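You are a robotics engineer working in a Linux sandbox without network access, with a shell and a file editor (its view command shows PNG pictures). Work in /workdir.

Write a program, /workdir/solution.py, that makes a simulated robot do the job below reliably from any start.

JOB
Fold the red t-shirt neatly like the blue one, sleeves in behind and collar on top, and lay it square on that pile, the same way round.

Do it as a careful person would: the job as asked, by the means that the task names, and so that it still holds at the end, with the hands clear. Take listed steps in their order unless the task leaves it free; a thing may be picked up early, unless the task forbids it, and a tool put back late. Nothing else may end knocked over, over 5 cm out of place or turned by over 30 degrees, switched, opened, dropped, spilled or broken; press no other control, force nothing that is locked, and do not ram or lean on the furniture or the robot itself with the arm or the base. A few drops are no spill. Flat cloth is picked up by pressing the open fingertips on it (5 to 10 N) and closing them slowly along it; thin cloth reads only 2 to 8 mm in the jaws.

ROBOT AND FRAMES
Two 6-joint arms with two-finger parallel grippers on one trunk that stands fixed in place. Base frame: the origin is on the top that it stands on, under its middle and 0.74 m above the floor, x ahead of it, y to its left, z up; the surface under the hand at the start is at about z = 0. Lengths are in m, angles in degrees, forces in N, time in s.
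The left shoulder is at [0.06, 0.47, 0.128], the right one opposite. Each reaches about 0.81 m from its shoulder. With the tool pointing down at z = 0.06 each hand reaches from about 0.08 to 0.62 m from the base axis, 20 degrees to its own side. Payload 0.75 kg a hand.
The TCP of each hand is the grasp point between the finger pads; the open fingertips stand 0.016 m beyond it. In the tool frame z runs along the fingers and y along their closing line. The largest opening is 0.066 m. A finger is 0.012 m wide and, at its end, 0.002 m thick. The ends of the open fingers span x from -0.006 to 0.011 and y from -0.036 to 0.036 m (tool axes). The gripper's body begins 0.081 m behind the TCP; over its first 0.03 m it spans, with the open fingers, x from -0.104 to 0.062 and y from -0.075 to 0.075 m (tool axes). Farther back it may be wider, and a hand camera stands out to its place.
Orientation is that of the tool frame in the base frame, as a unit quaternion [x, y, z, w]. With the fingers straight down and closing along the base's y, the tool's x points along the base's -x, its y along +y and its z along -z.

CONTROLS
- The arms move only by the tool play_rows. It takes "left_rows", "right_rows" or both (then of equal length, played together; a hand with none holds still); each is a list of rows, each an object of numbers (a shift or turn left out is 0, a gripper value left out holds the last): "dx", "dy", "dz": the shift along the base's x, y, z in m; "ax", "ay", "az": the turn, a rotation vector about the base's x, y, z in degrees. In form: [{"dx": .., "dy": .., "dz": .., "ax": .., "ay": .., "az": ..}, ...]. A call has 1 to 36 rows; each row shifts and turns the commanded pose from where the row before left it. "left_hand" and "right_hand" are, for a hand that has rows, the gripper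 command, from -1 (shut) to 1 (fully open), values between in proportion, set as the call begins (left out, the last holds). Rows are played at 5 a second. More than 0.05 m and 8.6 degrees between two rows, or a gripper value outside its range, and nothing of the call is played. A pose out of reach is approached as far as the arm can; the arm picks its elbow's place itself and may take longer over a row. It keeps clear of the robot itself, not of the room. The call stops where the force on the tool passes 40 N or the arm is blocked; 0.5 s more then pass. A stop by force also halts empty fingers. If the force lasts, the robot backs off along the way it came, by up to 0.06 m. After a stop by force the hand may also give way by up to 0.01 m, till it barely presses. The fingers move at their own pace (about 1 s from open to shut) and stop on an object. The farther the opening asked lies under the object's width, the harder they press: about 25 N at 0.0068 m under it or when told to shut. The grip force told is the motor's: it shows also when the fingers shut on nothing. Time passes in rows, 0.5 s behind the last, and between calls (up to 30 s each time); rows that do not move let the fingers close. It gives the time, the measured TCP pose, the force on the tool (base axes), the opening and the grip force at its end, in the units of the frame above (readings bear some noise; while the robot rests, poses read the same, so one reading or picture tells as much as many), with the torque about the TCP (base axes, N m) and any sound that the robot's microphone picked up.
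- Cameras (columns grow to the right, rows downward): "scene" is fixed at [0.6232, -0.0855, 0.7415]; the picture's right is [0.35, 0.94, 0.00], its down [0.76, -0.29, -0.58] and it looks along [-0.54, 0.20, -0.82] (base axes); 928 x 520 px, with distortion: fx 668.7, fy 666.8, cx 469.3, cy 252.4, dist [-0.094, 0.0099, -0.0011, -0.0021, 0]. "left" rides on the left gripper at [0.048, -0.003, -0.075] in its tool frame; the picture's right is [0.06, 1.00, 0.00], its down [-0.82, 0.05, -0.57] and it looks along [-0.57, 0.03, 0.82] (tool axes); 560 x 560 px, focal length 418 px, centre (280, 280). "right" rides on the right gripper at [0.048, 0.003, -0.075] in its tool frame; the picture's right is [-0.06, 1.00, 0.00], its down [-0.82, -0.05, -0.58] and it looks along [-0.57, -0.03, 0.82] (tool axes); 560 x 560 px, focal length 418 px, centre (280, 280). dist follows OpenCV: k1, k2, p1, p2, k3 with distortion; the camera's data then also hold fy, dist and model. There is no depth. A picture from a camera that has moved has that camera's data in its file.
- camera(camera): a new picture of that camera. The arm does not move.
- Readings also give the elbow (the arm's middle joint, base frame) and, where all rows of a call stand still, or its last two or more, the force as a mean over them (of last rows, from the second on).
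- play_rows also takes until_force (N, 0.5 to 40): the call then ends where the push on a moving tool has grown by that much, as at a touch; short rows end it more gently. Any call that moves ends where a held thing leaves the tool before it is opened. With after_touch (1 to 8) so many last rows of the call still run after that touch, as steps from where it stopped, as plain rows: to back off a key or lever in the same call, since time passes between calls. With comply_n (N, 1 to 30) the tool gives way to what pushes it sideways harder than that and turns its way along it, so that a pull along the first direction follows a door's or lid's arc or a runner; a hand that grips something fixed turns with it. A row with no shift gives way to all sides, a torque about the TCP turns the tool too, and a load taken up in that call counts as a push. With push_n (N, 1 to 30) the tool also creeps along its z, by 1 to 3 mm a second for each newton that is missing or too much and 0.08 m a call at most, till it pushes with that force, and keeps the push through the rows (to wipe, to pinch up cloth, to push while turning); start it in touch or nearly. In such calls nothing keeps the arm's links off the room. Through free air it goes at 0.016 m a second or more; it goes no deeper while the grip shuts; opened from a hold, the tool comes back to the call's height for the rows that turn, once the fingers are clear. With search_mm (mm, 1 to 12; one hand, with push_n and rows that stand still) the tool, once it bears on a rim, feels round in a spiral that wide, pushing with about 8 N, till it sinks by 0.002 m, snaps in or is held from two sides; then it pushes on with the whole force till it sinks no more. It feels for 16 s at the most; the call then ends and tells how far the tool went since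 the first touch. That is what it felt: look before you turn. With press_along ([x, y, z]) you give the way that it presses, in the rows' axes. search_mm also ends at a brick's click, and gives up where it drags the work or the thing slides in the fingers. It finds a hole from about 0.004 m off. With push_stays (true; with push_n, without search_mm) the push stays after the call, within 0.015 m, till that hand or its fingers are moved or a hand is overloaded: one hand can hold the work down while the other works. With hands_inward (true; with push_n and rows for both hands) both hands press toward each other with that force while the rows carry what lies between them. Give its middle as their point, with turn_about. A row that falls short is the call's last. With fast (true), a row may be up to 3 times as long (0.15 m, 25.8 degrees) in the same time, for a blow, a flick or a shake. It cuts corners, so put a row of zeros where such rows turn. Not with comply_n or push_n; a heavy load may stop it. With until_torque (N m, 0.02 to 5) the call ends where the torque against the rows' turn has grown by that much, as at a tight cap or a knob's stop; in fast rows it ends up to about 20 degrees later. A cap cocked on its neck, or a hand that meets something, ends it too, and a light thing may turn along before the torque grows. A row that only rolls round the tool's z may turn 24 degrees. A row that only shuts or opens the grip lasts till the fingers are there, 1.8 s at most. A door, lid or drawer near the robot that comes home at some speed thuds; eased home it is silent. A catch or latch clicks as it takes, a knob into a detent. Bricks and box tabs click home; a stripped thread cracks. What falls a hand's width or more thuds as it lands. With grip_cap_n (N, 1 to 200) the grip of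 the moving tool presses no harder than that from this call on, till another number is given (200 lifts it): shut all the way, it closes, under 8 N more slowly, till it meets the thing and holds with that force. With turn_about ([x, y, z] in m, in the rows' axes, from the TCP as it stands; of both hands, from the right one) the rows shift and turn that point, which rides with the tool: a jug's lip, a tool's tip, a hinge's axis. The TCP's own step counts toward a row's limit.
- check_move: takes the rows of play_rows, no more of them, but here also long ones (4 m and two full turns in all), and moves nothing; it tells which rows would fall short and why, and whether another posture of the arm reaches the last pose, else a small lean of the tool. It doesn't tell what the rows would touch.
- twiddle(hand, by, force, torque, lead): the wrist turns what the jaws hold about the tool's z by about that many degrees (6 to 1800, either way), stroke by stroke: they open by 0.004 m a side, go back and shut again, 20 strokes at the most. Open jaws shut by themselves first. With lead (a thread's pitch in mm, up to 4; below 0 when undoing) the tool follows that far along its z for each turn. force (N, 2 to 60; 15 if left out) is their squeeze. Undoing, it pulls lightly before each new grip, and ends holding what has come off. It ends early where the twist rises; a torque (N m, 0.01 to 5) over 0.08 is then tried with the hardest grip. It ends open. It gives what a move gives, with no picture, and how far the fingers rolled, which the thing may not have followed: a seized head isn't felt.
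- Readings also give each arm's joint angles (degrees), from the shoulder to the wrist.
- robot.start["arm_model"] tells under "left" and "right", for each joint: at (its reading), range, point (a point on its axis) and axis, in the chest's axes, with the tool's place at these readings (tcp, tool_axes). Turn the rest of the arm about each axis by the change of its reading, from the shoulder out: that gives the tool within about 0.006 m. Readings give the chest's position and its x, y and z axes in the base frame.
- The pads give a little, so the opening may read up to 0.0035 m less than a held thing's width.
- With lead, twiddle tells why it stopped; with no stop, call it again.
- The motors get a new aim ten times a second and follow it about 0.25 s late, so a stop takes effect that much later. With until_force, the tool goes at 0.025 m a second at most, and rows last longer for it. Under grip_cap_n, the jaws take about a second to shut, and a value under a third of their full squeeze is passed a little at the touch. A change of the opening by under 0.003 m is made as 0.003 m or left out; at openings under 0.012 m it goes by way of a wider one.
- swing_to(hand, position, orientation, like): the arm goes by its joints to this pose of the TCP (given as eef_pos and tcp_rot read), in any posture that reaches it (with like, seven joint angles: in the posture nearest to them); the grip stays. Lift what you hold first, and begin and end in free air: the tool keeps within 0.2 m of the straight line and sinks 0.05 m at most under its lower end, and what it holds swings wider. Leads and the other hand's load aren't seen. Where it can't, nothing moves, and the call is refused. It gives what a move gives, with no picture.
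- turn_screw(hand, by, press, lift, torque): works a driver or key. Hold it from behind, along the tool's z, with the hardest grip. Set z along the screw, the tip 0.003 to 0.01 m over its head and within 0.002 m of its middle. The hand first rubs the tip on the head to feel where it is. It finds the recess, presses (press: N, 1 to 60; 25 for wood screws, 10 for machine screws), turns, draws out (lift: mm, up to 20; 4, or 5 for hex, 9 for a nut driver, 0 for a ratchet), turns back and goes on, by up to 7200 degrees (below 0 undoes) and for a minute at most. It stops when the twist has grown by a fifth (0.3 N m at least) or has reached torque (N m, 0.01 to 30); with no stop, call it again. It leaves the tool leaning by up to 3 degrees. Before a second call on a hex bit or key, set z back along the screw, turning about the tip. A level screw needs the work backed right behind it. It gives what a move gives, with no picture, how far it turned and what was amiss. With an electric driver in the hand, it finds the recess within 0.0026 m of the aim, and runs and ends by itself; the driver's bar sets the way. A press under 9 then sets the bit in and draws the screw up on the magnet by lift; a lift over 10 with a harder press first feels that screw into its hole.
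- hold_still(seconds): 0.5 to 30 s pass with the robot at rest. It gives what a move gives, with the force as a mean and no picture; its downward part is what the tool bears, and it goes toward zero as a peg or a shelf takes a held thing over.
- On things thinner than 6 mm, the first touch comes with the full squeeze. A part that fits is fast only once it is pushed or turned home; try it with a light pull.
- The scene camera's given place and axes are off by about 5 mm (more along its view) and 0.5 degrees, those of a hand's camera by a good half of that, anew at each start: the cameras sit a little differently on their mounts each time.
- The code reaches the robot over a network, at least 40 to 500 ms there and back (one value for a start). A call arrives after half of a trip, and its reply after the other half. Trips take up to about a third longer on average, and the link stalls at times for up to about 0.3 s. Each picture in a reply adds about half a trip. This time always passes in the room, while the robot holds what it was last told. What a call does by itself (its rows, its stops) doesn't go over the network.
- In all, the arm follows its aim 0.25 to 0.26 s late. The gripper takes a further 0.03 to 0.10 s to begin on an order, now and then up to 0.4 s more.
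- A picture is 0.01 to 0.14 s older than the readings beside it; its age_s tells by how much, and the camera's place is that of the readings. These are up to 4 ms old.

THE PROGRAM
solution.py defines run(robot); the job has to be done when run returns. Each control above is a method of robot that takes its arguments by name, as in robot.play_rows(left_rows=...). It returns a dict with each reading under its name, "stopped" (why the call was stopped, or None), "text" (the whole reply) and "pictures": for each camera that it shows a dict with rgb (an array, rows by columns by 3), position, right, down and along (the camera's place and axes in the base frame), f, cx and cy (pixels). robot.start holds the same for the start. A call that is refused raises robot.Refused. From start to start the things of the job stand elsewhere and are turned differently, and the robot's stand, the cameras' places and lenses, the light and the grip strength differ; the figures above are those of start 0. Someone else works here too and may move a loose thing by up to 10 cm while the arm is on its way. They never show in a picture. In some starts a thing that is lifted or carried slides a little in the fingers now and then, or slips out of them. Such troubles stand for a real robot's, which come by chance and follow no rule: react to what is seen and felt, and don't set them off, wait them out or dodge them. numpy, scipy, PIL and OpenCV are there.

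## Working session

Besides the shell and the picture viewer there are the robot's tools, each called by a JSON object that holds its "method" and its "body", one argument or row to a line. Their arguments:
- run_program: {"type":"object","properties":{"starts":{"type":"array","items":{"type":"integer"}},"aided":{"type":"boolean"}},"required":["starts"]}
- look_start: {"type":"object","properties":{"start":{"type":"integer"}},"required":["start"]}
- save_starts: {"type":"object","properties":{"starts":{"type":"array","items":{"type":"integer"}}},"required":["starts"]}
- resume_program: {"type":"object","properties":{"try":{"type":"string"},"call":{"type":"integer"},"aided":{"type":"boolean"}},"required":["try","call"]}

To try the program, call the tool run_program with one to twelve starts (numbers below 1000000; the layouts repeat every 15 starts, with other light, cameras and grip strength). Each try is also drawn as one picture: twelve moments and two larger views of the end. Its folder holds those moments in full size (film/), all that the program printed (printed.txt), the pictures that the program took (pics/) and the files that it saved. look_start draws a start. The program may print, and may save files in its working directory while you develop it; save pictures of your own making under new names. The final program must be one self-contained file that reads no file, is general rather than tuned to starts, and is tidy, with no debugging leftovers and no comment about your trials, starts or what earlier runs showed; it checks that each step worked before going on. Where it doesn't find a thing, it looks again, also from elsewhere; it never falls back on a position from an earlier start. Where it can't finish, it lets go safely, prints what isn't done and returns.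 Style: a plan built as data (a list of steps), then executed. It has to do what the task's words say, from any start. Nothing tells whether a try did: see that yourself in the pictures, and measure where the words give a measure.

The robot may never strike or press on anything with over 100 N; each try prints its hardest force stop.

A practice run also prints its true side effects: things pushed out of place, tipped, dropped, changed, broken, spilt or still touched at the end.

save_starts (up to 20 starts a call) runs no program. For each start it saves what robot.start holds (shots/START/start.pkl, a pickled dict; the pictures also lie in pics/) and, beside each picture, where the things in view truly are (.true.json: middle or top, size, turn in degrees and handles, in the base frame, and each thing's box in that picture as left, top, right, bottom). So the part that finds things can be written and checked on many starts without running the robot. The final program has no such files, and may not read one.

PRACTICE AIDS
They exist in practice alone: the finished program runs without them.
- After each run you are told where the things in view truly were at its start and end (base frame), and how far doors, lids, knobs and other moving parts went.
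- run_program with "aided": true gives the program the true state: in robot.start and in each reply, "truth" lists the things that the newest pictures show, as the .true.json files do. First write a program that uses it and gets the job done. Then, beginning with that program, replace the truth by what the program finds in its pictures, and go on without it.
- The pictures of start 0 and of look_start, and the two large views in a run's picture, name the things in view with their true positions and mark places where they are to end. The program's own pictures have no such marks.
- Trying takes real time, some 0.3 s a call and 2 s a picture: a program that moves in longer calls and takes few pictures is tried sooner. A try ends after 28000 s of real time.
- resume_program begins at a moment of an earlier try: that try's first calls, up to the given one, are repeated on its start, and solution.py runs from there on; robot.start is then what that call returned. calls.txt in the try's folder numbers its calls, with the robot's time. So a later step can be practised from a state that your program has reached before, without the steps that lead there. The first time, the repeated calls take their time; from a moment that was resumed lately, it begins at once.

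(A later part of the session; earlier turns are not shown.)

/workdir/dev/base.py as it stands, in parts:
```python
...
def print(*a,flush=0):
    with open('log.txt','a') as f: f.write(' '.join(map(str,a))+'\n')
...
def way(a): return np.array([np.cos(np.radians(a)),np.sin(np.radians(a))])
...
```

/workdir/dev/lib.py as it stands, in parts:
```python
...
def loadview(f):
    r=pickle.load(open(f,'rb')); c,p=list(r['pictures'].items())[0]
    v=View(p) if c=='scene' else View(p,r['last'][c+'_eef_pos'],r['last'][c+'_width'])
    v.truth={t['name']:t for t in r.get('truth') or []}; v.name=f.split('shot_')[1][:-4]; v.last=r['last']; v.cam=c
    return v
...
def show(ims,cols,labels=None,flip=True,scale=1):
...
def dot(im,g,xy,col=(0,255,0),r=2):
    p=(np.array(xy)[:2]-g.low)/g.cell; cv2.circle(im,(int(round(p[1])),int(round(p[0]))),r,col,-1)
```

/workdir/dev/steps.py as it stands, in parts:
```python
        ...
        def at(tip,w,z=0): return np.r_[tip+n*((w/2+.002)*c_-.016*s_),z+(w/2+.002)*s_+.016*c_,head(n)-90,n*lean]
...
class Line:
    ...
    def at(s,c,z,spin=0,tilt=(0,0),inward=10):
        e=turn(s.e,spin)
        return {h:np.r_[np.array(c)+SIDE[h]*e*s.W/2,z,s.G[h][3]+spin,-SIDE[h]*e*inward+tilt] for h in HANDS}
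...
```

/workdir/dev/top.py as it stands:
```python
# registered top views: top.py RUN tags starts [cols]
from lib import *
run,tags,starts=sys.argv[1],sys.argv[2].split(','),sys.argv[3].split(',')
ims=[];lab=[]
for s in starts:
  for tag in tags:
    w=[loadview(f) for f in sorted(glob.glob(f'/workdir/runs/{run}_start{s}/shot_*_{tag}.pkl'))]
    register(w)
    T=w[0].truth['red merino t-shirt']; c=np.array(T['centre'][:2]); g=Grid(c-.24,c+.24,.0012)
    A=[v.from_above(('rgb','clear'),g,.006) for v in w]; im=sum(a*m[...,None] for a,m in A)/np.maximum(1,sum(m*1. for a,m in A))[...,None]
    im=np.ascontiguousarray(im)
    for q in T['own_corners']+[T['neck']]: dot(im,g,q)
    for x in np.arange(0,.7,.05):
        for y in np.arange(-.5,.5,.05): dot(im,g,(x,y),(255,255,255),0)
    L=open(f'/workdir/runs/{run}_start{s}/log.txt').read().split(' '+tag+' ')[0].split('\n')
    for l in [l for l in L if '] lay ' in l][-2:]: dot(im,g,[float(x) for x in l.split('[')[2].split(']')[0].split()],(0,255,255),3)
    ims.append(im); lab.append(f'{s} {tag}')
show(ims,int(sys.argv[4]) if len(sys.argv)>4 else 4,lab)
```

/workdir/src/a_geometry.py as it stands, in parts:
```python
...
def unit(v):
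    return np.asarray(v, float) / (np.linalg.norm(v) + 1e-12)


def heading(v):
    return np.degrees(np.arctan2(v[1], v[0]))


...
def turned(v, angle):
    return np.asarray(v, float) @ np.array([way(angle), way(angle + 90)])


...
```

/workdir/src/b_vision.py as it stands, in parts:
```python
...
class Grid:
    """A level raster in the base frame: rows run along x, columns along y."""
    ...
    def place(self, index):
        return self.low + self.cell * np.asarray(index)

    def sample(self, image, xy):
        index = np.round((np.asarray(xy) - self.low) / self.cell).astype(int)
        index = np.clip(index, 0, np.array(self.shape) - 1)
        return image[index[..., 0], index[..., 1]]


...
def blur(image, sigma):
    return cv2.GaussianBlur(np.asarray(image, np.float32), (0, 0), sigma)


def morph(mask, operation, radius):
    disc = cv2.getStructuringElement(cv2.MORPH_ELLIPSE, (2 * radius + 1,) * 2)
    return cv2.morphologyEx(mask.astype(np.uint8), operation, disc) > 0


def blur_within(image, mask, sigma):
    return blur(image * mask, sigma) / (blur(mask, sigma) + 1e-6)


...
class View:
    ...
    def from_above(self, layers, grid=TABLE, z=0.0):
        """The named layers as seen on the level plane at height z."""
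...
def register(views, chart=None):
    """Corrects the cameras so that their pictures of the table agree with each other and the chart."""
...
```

View /workdir/pics/m.png

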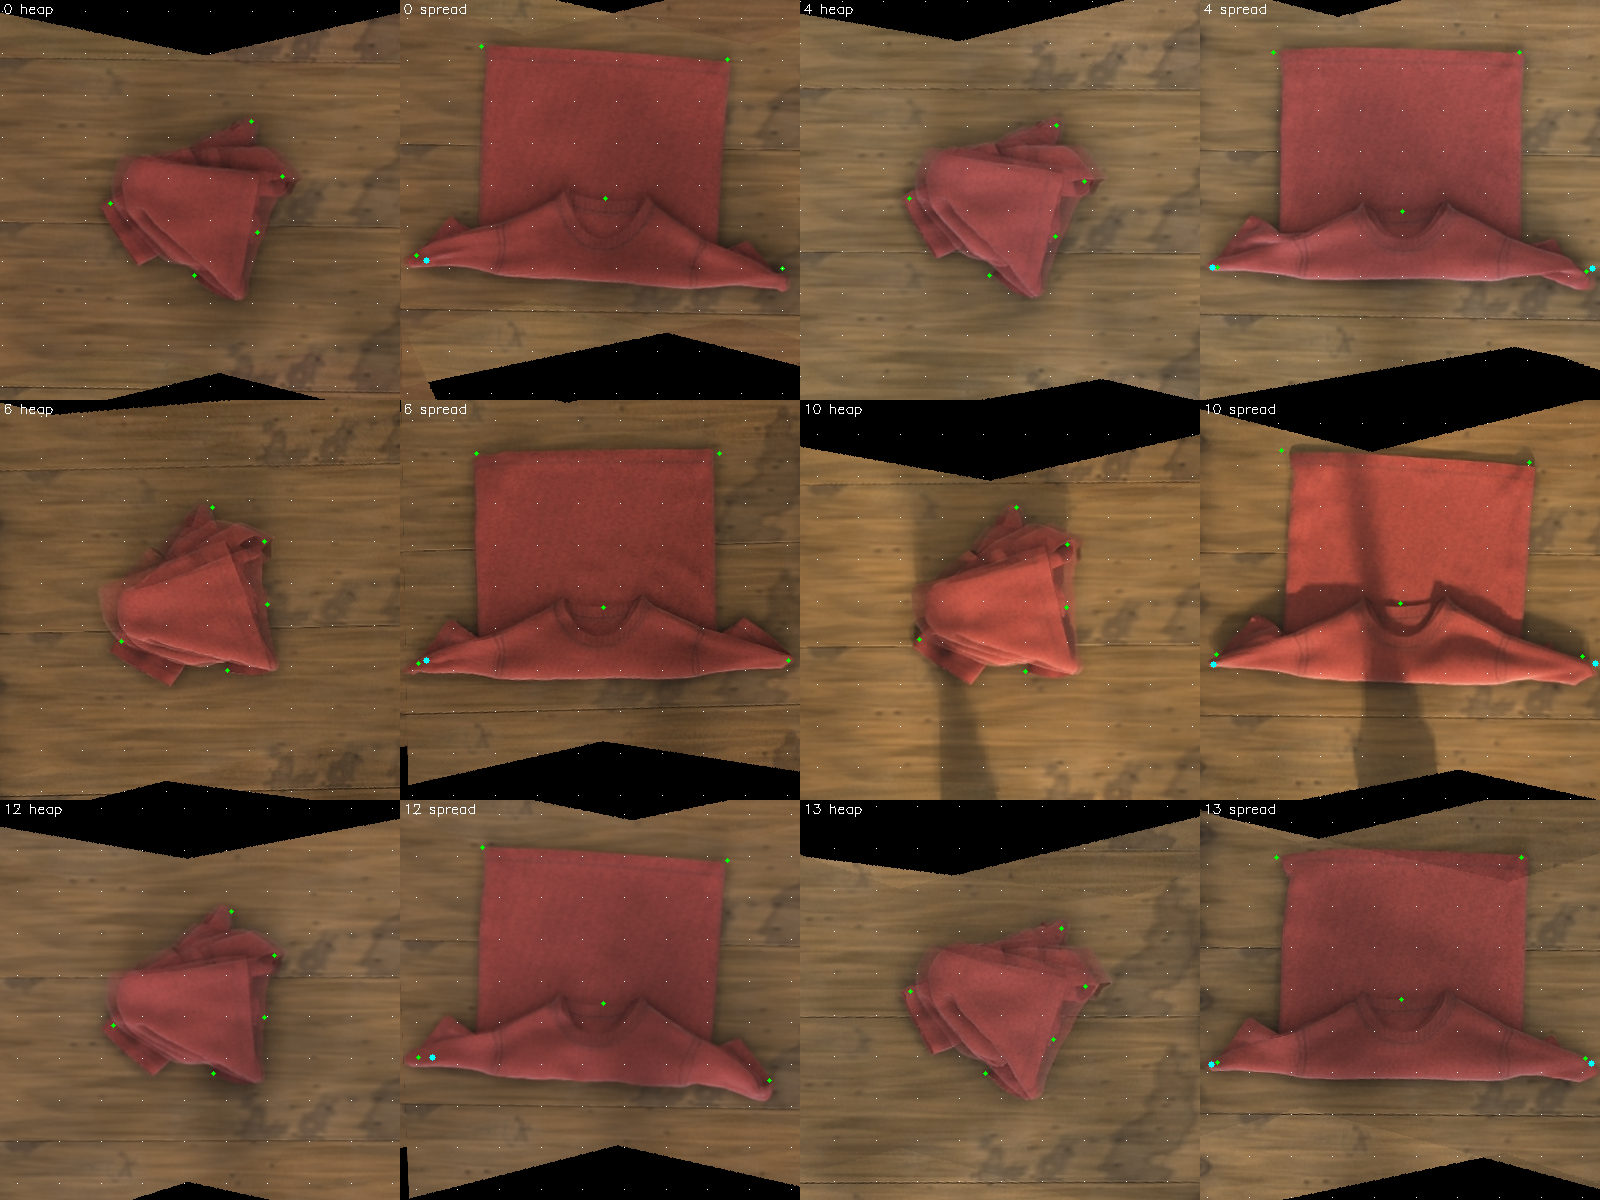

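```bash
cd /workdir/dev
cat > t2.py <<'E'
from lib import *
ims=[];lab=[];im2=[]
for run,s,tag,name in [(5,0,'relay',0),(5,12,'relay',0),(5,14,'relay',0),(5,10,'side1',0),(5,6,'side2',0),(4,0,'relay',0),(4,6,'relay',0),(5,6,'heap',1),(5,8,'heap',1),(5,4,'heap',1),(5,0,'relay',1),(5,13,'relay',1)]:
    w=[loadview(f) for f in sorted(glob.glob(f'/workdir/runs/00{run}_start{s}/shot_*[th]_{tag}.pkl'))]
    register(w)
    T=w[0].truth[['red merino t-shirt','folded blue t-shirt'][name]]; c=np.array(T['centre' if name else 'neck'][:2]); g=Grid(c-.13,c+.13,.001)
    A=[v.from_above(('rgb','clear','light'),g,.036 if name else .006) for v in w]; a=max(A,key=lambda a:a[1].sum())
    ims.append(a[0]); lab.append(f'{run} {s} {tag}'); im2.append(128+(blur(a[2],1)-blur(a[2],3))*1500)
show(ims[:6]+im2[:6]+ims[6:]+im2[6:],6,lab[:6]*2+lab[6:]*2)
E
python3 t2.py
```

```text
Traceback (most recent call last):
  File "/workdir/dev/t2.py", line 6, in <module>
    T=w[0].truth[['red merino t-shirt','folded blue t-shirt'][name]]; c=np.array(T['centre' if name else 'neck'][:2]); g=Grid(c-.13,c+.13,.001)
      ~~~~~~~~~~^^^^^^^^^^^^^^^^^^^^^^^^^^^^^^^^^^^^^^^^^^^^^^^^^^^^
KeyError: 'folded blue t-shirt'
```

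View /workdir/pics/m.png

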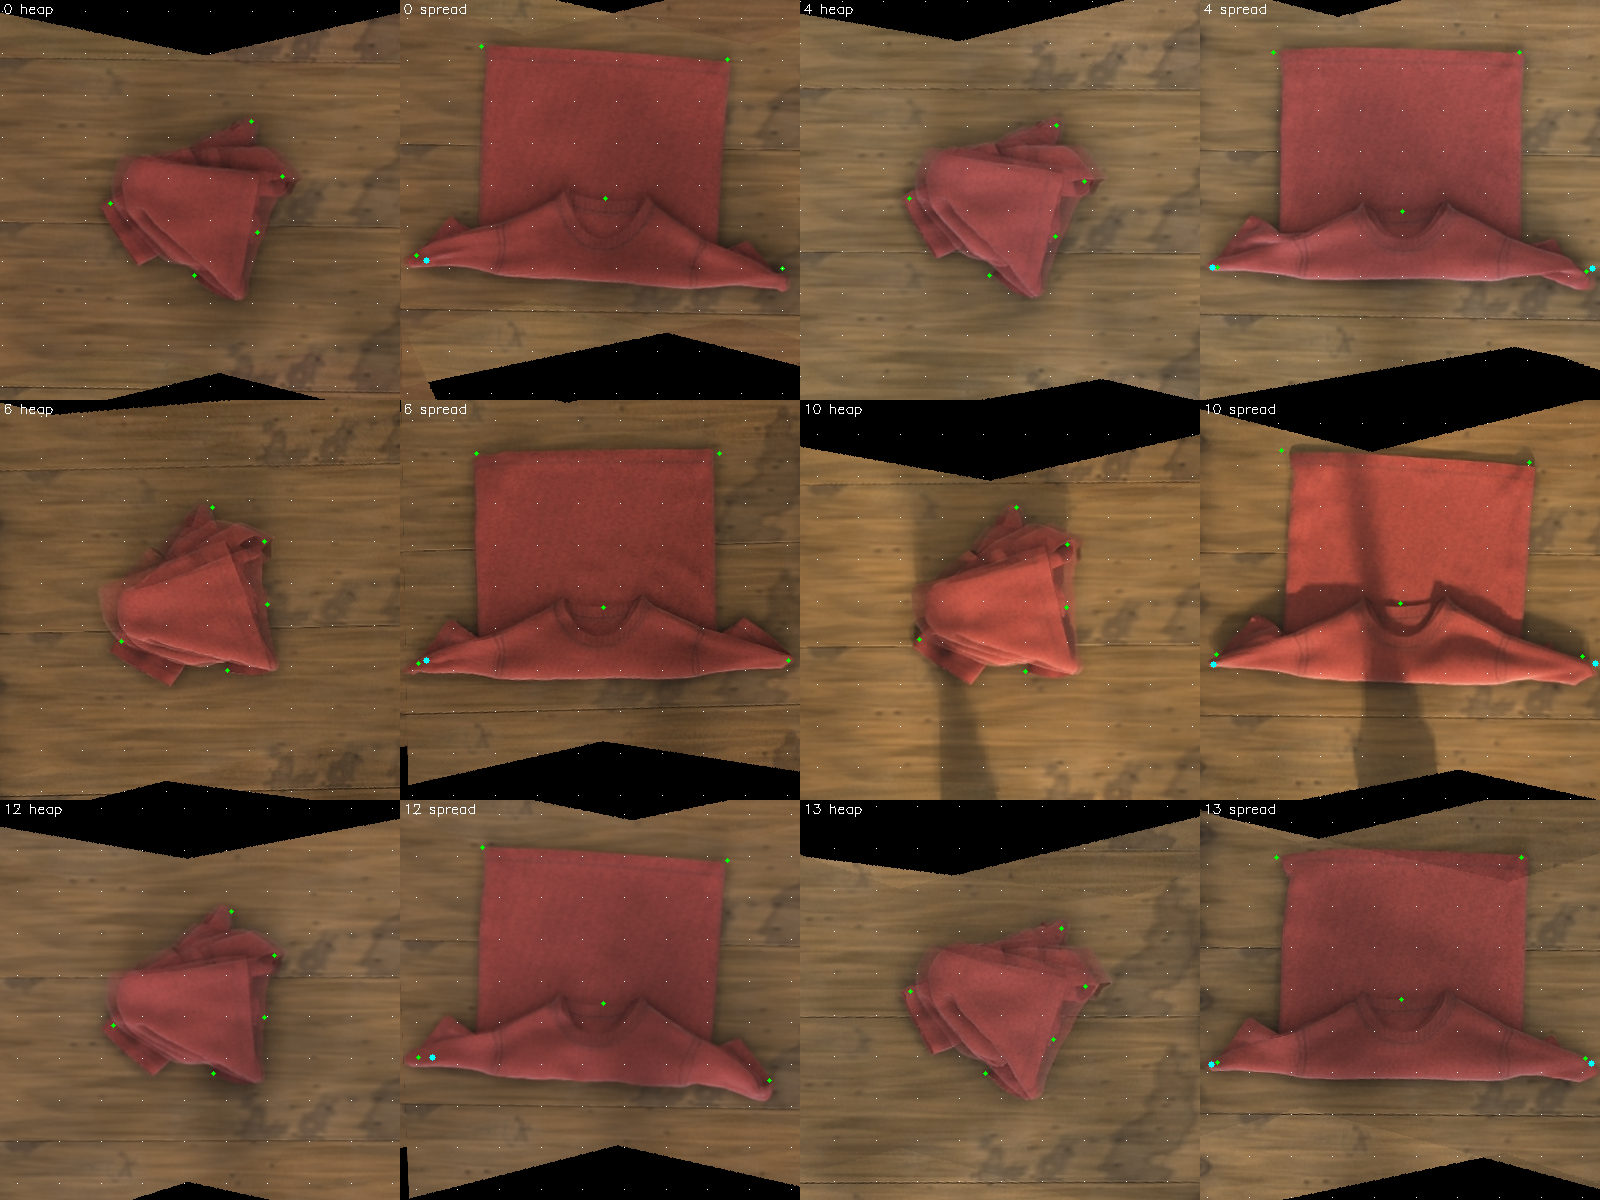

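```bash
cd /workdir/dev && sed -i 's/T=w\[0\].truth\[/T={**w[0].truth,**w[1].truth}[/; s/(5,6,.heap.,1),(5,8,.heap.,1),(5,4,.heap.,1)/(5,6,"relay",1),(5,8,"heap",1),(5,4,"relay",1)/' t2.py && rm ../pics/m.png && python3 t2.py
```

```text
Traceback (most recent call last):
  File "/workdir/dev/t2.py", line 6, in <module>
    T={**w[0].truth,**w[1].truth}[['red merino t-shirt','folded blue t-shirt'][name]]; c=np.array(T['centre' if name else 'neck'][:2]); g=Grid(c-.13,c+.13,.001)
      ~~~~~~~~~~~~~~~~~~~~~~~~~~~^^^^^^^^^^^^^^^^^^^^^^^^^^^^^^^^^^^^^^^^^^^^^^^^^^^^
KeyError: 'folded blue t-shirt'
```

View /workdir/pics/m.png

```text
The path /workdir/pics/m.png does not exist. Please provide a valid path.
```

```bash
cd /workdir/dev && python3 - <<'E'
s=open('t2.py').read()
s=s.replace("T={**w[0].truth,**w[1].truth}[['red merino t-shirt','folded blue t-shirt'][name]]","T={'centre':[.385,{0:-.384,4:-.434,6:-.284,8:-.534,13:-.484}[s]]} if name else w[0].truth['red merino t-shirt']")
open('t2.py','w').write(s)
E
python3 t2.py
```

```text
(no output)
```

View /workdir/pics/m.png

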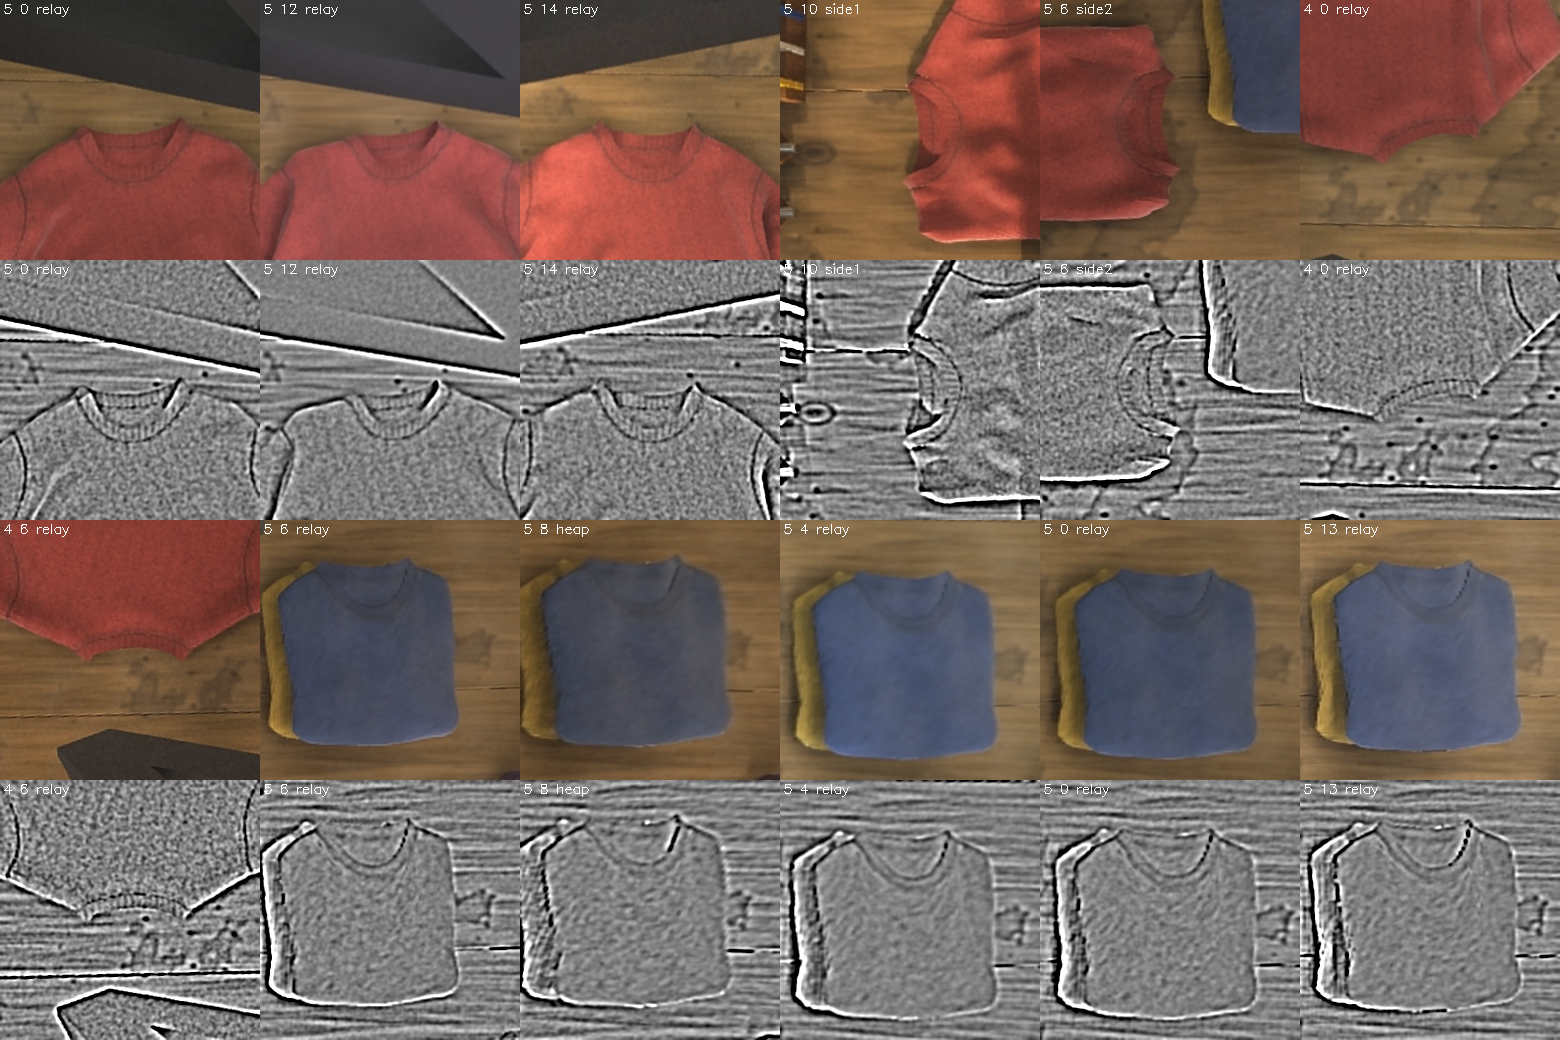

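```bash
cd /workdir && cat > src/c_shape.py <<'E'
class Shape:
    """The largest patch of one colour that all the views show on a level plane."""

    def __init__(self, views, colour, z):
        self.views, self.colour, self.z = views, colour, z
        coloured, clear = np.swapaxes([view.from_above((colour, "clear"), z=z) for view in views], 0, 1)
        mask = morph(morph(clear.any(0) & (coloured | ~clear).all(0), cv2.MORPH_CLOSE, 1), cv2.MORPH_OPEN, 1)
        rims = cv2.findContours(mask.astype(np.uint8), cv2.RETR_EXTERNAL, cv2.CHAIN_APPROX_NONE)[0]
        rim = max(rims, key=cv2.contourArea, default=np.zeros((1, 1, 2), np.int32))
        self.mask = cv2.drawContours(np.zeros(TABLE.shape, np.uint8), [rim], 0, 1, cv2.FILLED) > 0
        self.outline = TABLE.place(rim[:, 0, ::-1])
        self.area = self.mask.sum() * TABLE.cell ** 2
        self.middle = TABLE.xy[self.mask].mean(0)
        self.found = self.area > 0.008
        self.whole = self.found and clear.any(0)[morph(self.mask, cv2.MORPH_DILATE, 2)].all()

    def farthest(self, direction):
        return self.outline[np.argmax(self.outline @ direction)]

    def rim_from(self, start, direction):
        """Where a ray from inside last leaves the shape."""
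        ray = start + np.arange(0, 0.5, 0.001)[:, None] * direction
        return ray[max(np.flatnonzero(TABLE.sample(self.mask, ray)), default=0)]

    def edge(self, start, outward, half_length):
        """A straight stretch of the outline: its middle, outward normal and unevenness."""
        across = turned(outward, 90)
        stations = np.linspace(-half_length, half_length, 25)
        depth = np.array([(self.rim_from(start + across * s, outward) - start) @ outward for s in stations])
        slope = np.median((depth[12:] - depth[:13]) / half_length)
        level = depth - slope * stations
        return start + outward * np.median(level), unit(outward - slope * across), np.ptp(level)

    def inside_tip(self, tip, depth):
        """The point that lies so far inside a tip of the outline."""
        cells = TABLE.xy[self.mask]
        return tip + depth * unit(cells[np.linalg.norm(cells - tip, axis=1) < 0.035].mean(0) - tip)

    def box(self, near):
        """The tightest rectangle: its middle, its axis nearest to a direction, its length and width."""
        angles = heading(near) + np.arange(-45, 45, 0.5)
        along = way(min(angles, key=lambda angle: np.ptp(turned(self.outline, -angle), axis=0).prod()))
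        local = turned(self.outline, -heading(along))
        return turned((local.min(0) + local.max(0)) / 2, heading(along)), along, *(np.ptp(local, axis=0) + TABLE.cell)

    def collar(self, up):
        """The lowest point of a front neckline's seam at that end, and how clearly the seam shows."""
        grid = Grid(self.outline.min(0) - 0.01, self.outline.max(0) + 0.01, 0.001)
        allowed = TABLE.sample(self.mask, grid.xy + up * 0.027) & ~TABLE.sample(self.mask, grid.xy + up * 0.07)
        best = (self.middle, 0.0)
        for view in self.views:
            light, cloth = view.from_above(("light", self.colour), grid, self.z)
            cloth = morph(morph(cloth, cv2.MORPH_CLOSE, 3) & TABLE.sample(self.mask, grid.xy), cv2.MORPH_ERODE, 4)
            if not cloth.any():
                continue
            dark = blur_within(light, cloth, 3) - blur_within(light, cloth, 1.2)
            dark = np.tanh(dark / (3 * np.median(abs(dark[cloth])) + 1e-6)).astype(np.float32) * cloth
            for radius, swing in itertools.product((0.046, 0.052, 0.058, 0.064), (-10, 0, 10)):
                arc = (turned(up, swing) - way(heading(up) + swing + np.linspace(-60, 60, 200)).T) * radius
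                kernel = np.zeros((141, 141), np.float32)
                np.add.at(kernel, tuple(np.round(70 + arc / grid.cell).astype(int).T), 1 / len(arc))
                score = cv2.filter2D(dark, -1, kernel, borderType=cv2.BORDER_CONSTANT) * allowed
                if score.max() > best[1]:
                    apex = grid.place(np.unravel_index(score.argmax(), score.shape))
                    best = (apex + (turned(up, swing) - up) * radius, score.max())
        return best
E
cat > dev/t3.py <<'E'
from lib import *
ims=[];lab=[]
for run,s,tag,name in [(5,0,'relay',0),(5,12,'relay',0),(5,14,'relay',0),(5,4,'relay',0),(5,6,'relay',0),(5,13,'relay',0),(5,10,'side1',0),(5,6,'side2',0),(5,12,'side2',0),(5,6,'cross',0),(4,0,'relay',0),(4,6,'relay',0),(4,12,'relay',0),(5,6,'relay',1),(5,8,'heap',1),(5,4,'relay',1),(5,10,'relay',1),(5,13,'relay',1)]:
    w=[loadview(f) for f in sorted(glob.glob(f'/workdir/runs/00{run}_start{s}/shot_*[th]_{tag}.pkl'))]
    register(w)
    S=Shape(w,['red','blue'][name],[.006,.033][name]); t=time.time()
    C=[S.collar(way(a)) for a in (0,90,180,270)]
    print(run,s,tag,S.whole,round(S.area,4),np.array([c[1] for c in C]),round(time.time()-t,1),*(S.box(X) if name else ()))
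    c=max(C,key=lambda c:c[1])[0]; g=Grid(c-.13,c+.13,.001)
    A=[v.from_above(('rgb','clear'),g,S.z) for v in w]; a=max(A,key=lambda a:a[1].sum())[0]; dot(a,g,c)
    for q in S.outline[::2]: dot(a,g,q,(255,255,255),0)
    ims.append(a); lab.append(f'{run} {s} {tag}')
show(ims,6,lab)
E
cd dev; python3 t3.py
```

```text
5 0 relay False 0.1081 [0.77  0.592 0.347 0.578] 0.7
5 12 relay False 0.109 [0.772 0.523 0.507 0.368] 0.7
5 14 relay True 0.1075 [0.711 0.555 0.453 0.565] 0.7
5 4 relay False 0.1127 [0.772 0.484 0.327 0.606] 0.7
5 6 relay True 0.115 [0.759 0.506 0.352 0.429] 0.8
5 13 relay False 0.1172 [0.694 0.518 0.402 0.538] 0.8
5 10 side1 False 0.087 [0.65  0.632 0.424 0.386] 0.6
5 6 side2 True 0.0717 [0.429 0.239 0.415 0.717] 0.4
5 12 side2 True 0.0753 [0.367 0.795 0.403 0.236] 0.5
5 6 cross False 0.041 [0.611 0.442 0.417 0.419] 0.4
4 0 relay False 0.0879 [0.341 0.362 0.425 0.552] 0.6
4 6 relay False 0.0935 [0.357 0.351 0.35  0.497] 0.6
4 12 relay False 0.0908 [0.257 0.6   0.312 0.556] 0.6
5 6 relay True 0.0266 [0.61  0.296 0.285 0.268] 0.3 [ 0.382 -0.267] [0.999 0.044] 0.1820115528098375 0.16401189407008057
5 8 heap True 0.0272 [0.495 0.256 0.269 0.251] 0.2 [ 0.382 -0.526] [0.999 0.035] 0.1819157380181442 0.1686412770579181
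5 4 relay True 0.028 [0.732 0.332 0.272 0.314] 0.2 [ 0.369 -0.431] [1.    0.017] 0.184879805653202 0.17433297275210746
5 10 relay True 0.0279 [0.746 0.322 0.357 0.347] 0.2 [ 0.377 -0.43 ] [1.    0.017] 0.1850543297175748 0.17240308698754386
5 13 relay True 0.0216 [0.275 0.261 0.271 0.291] 0.2 [ 0.378 -0.481] [0.994 0.113] 0.18569849727297616 0.16499629846742953
```

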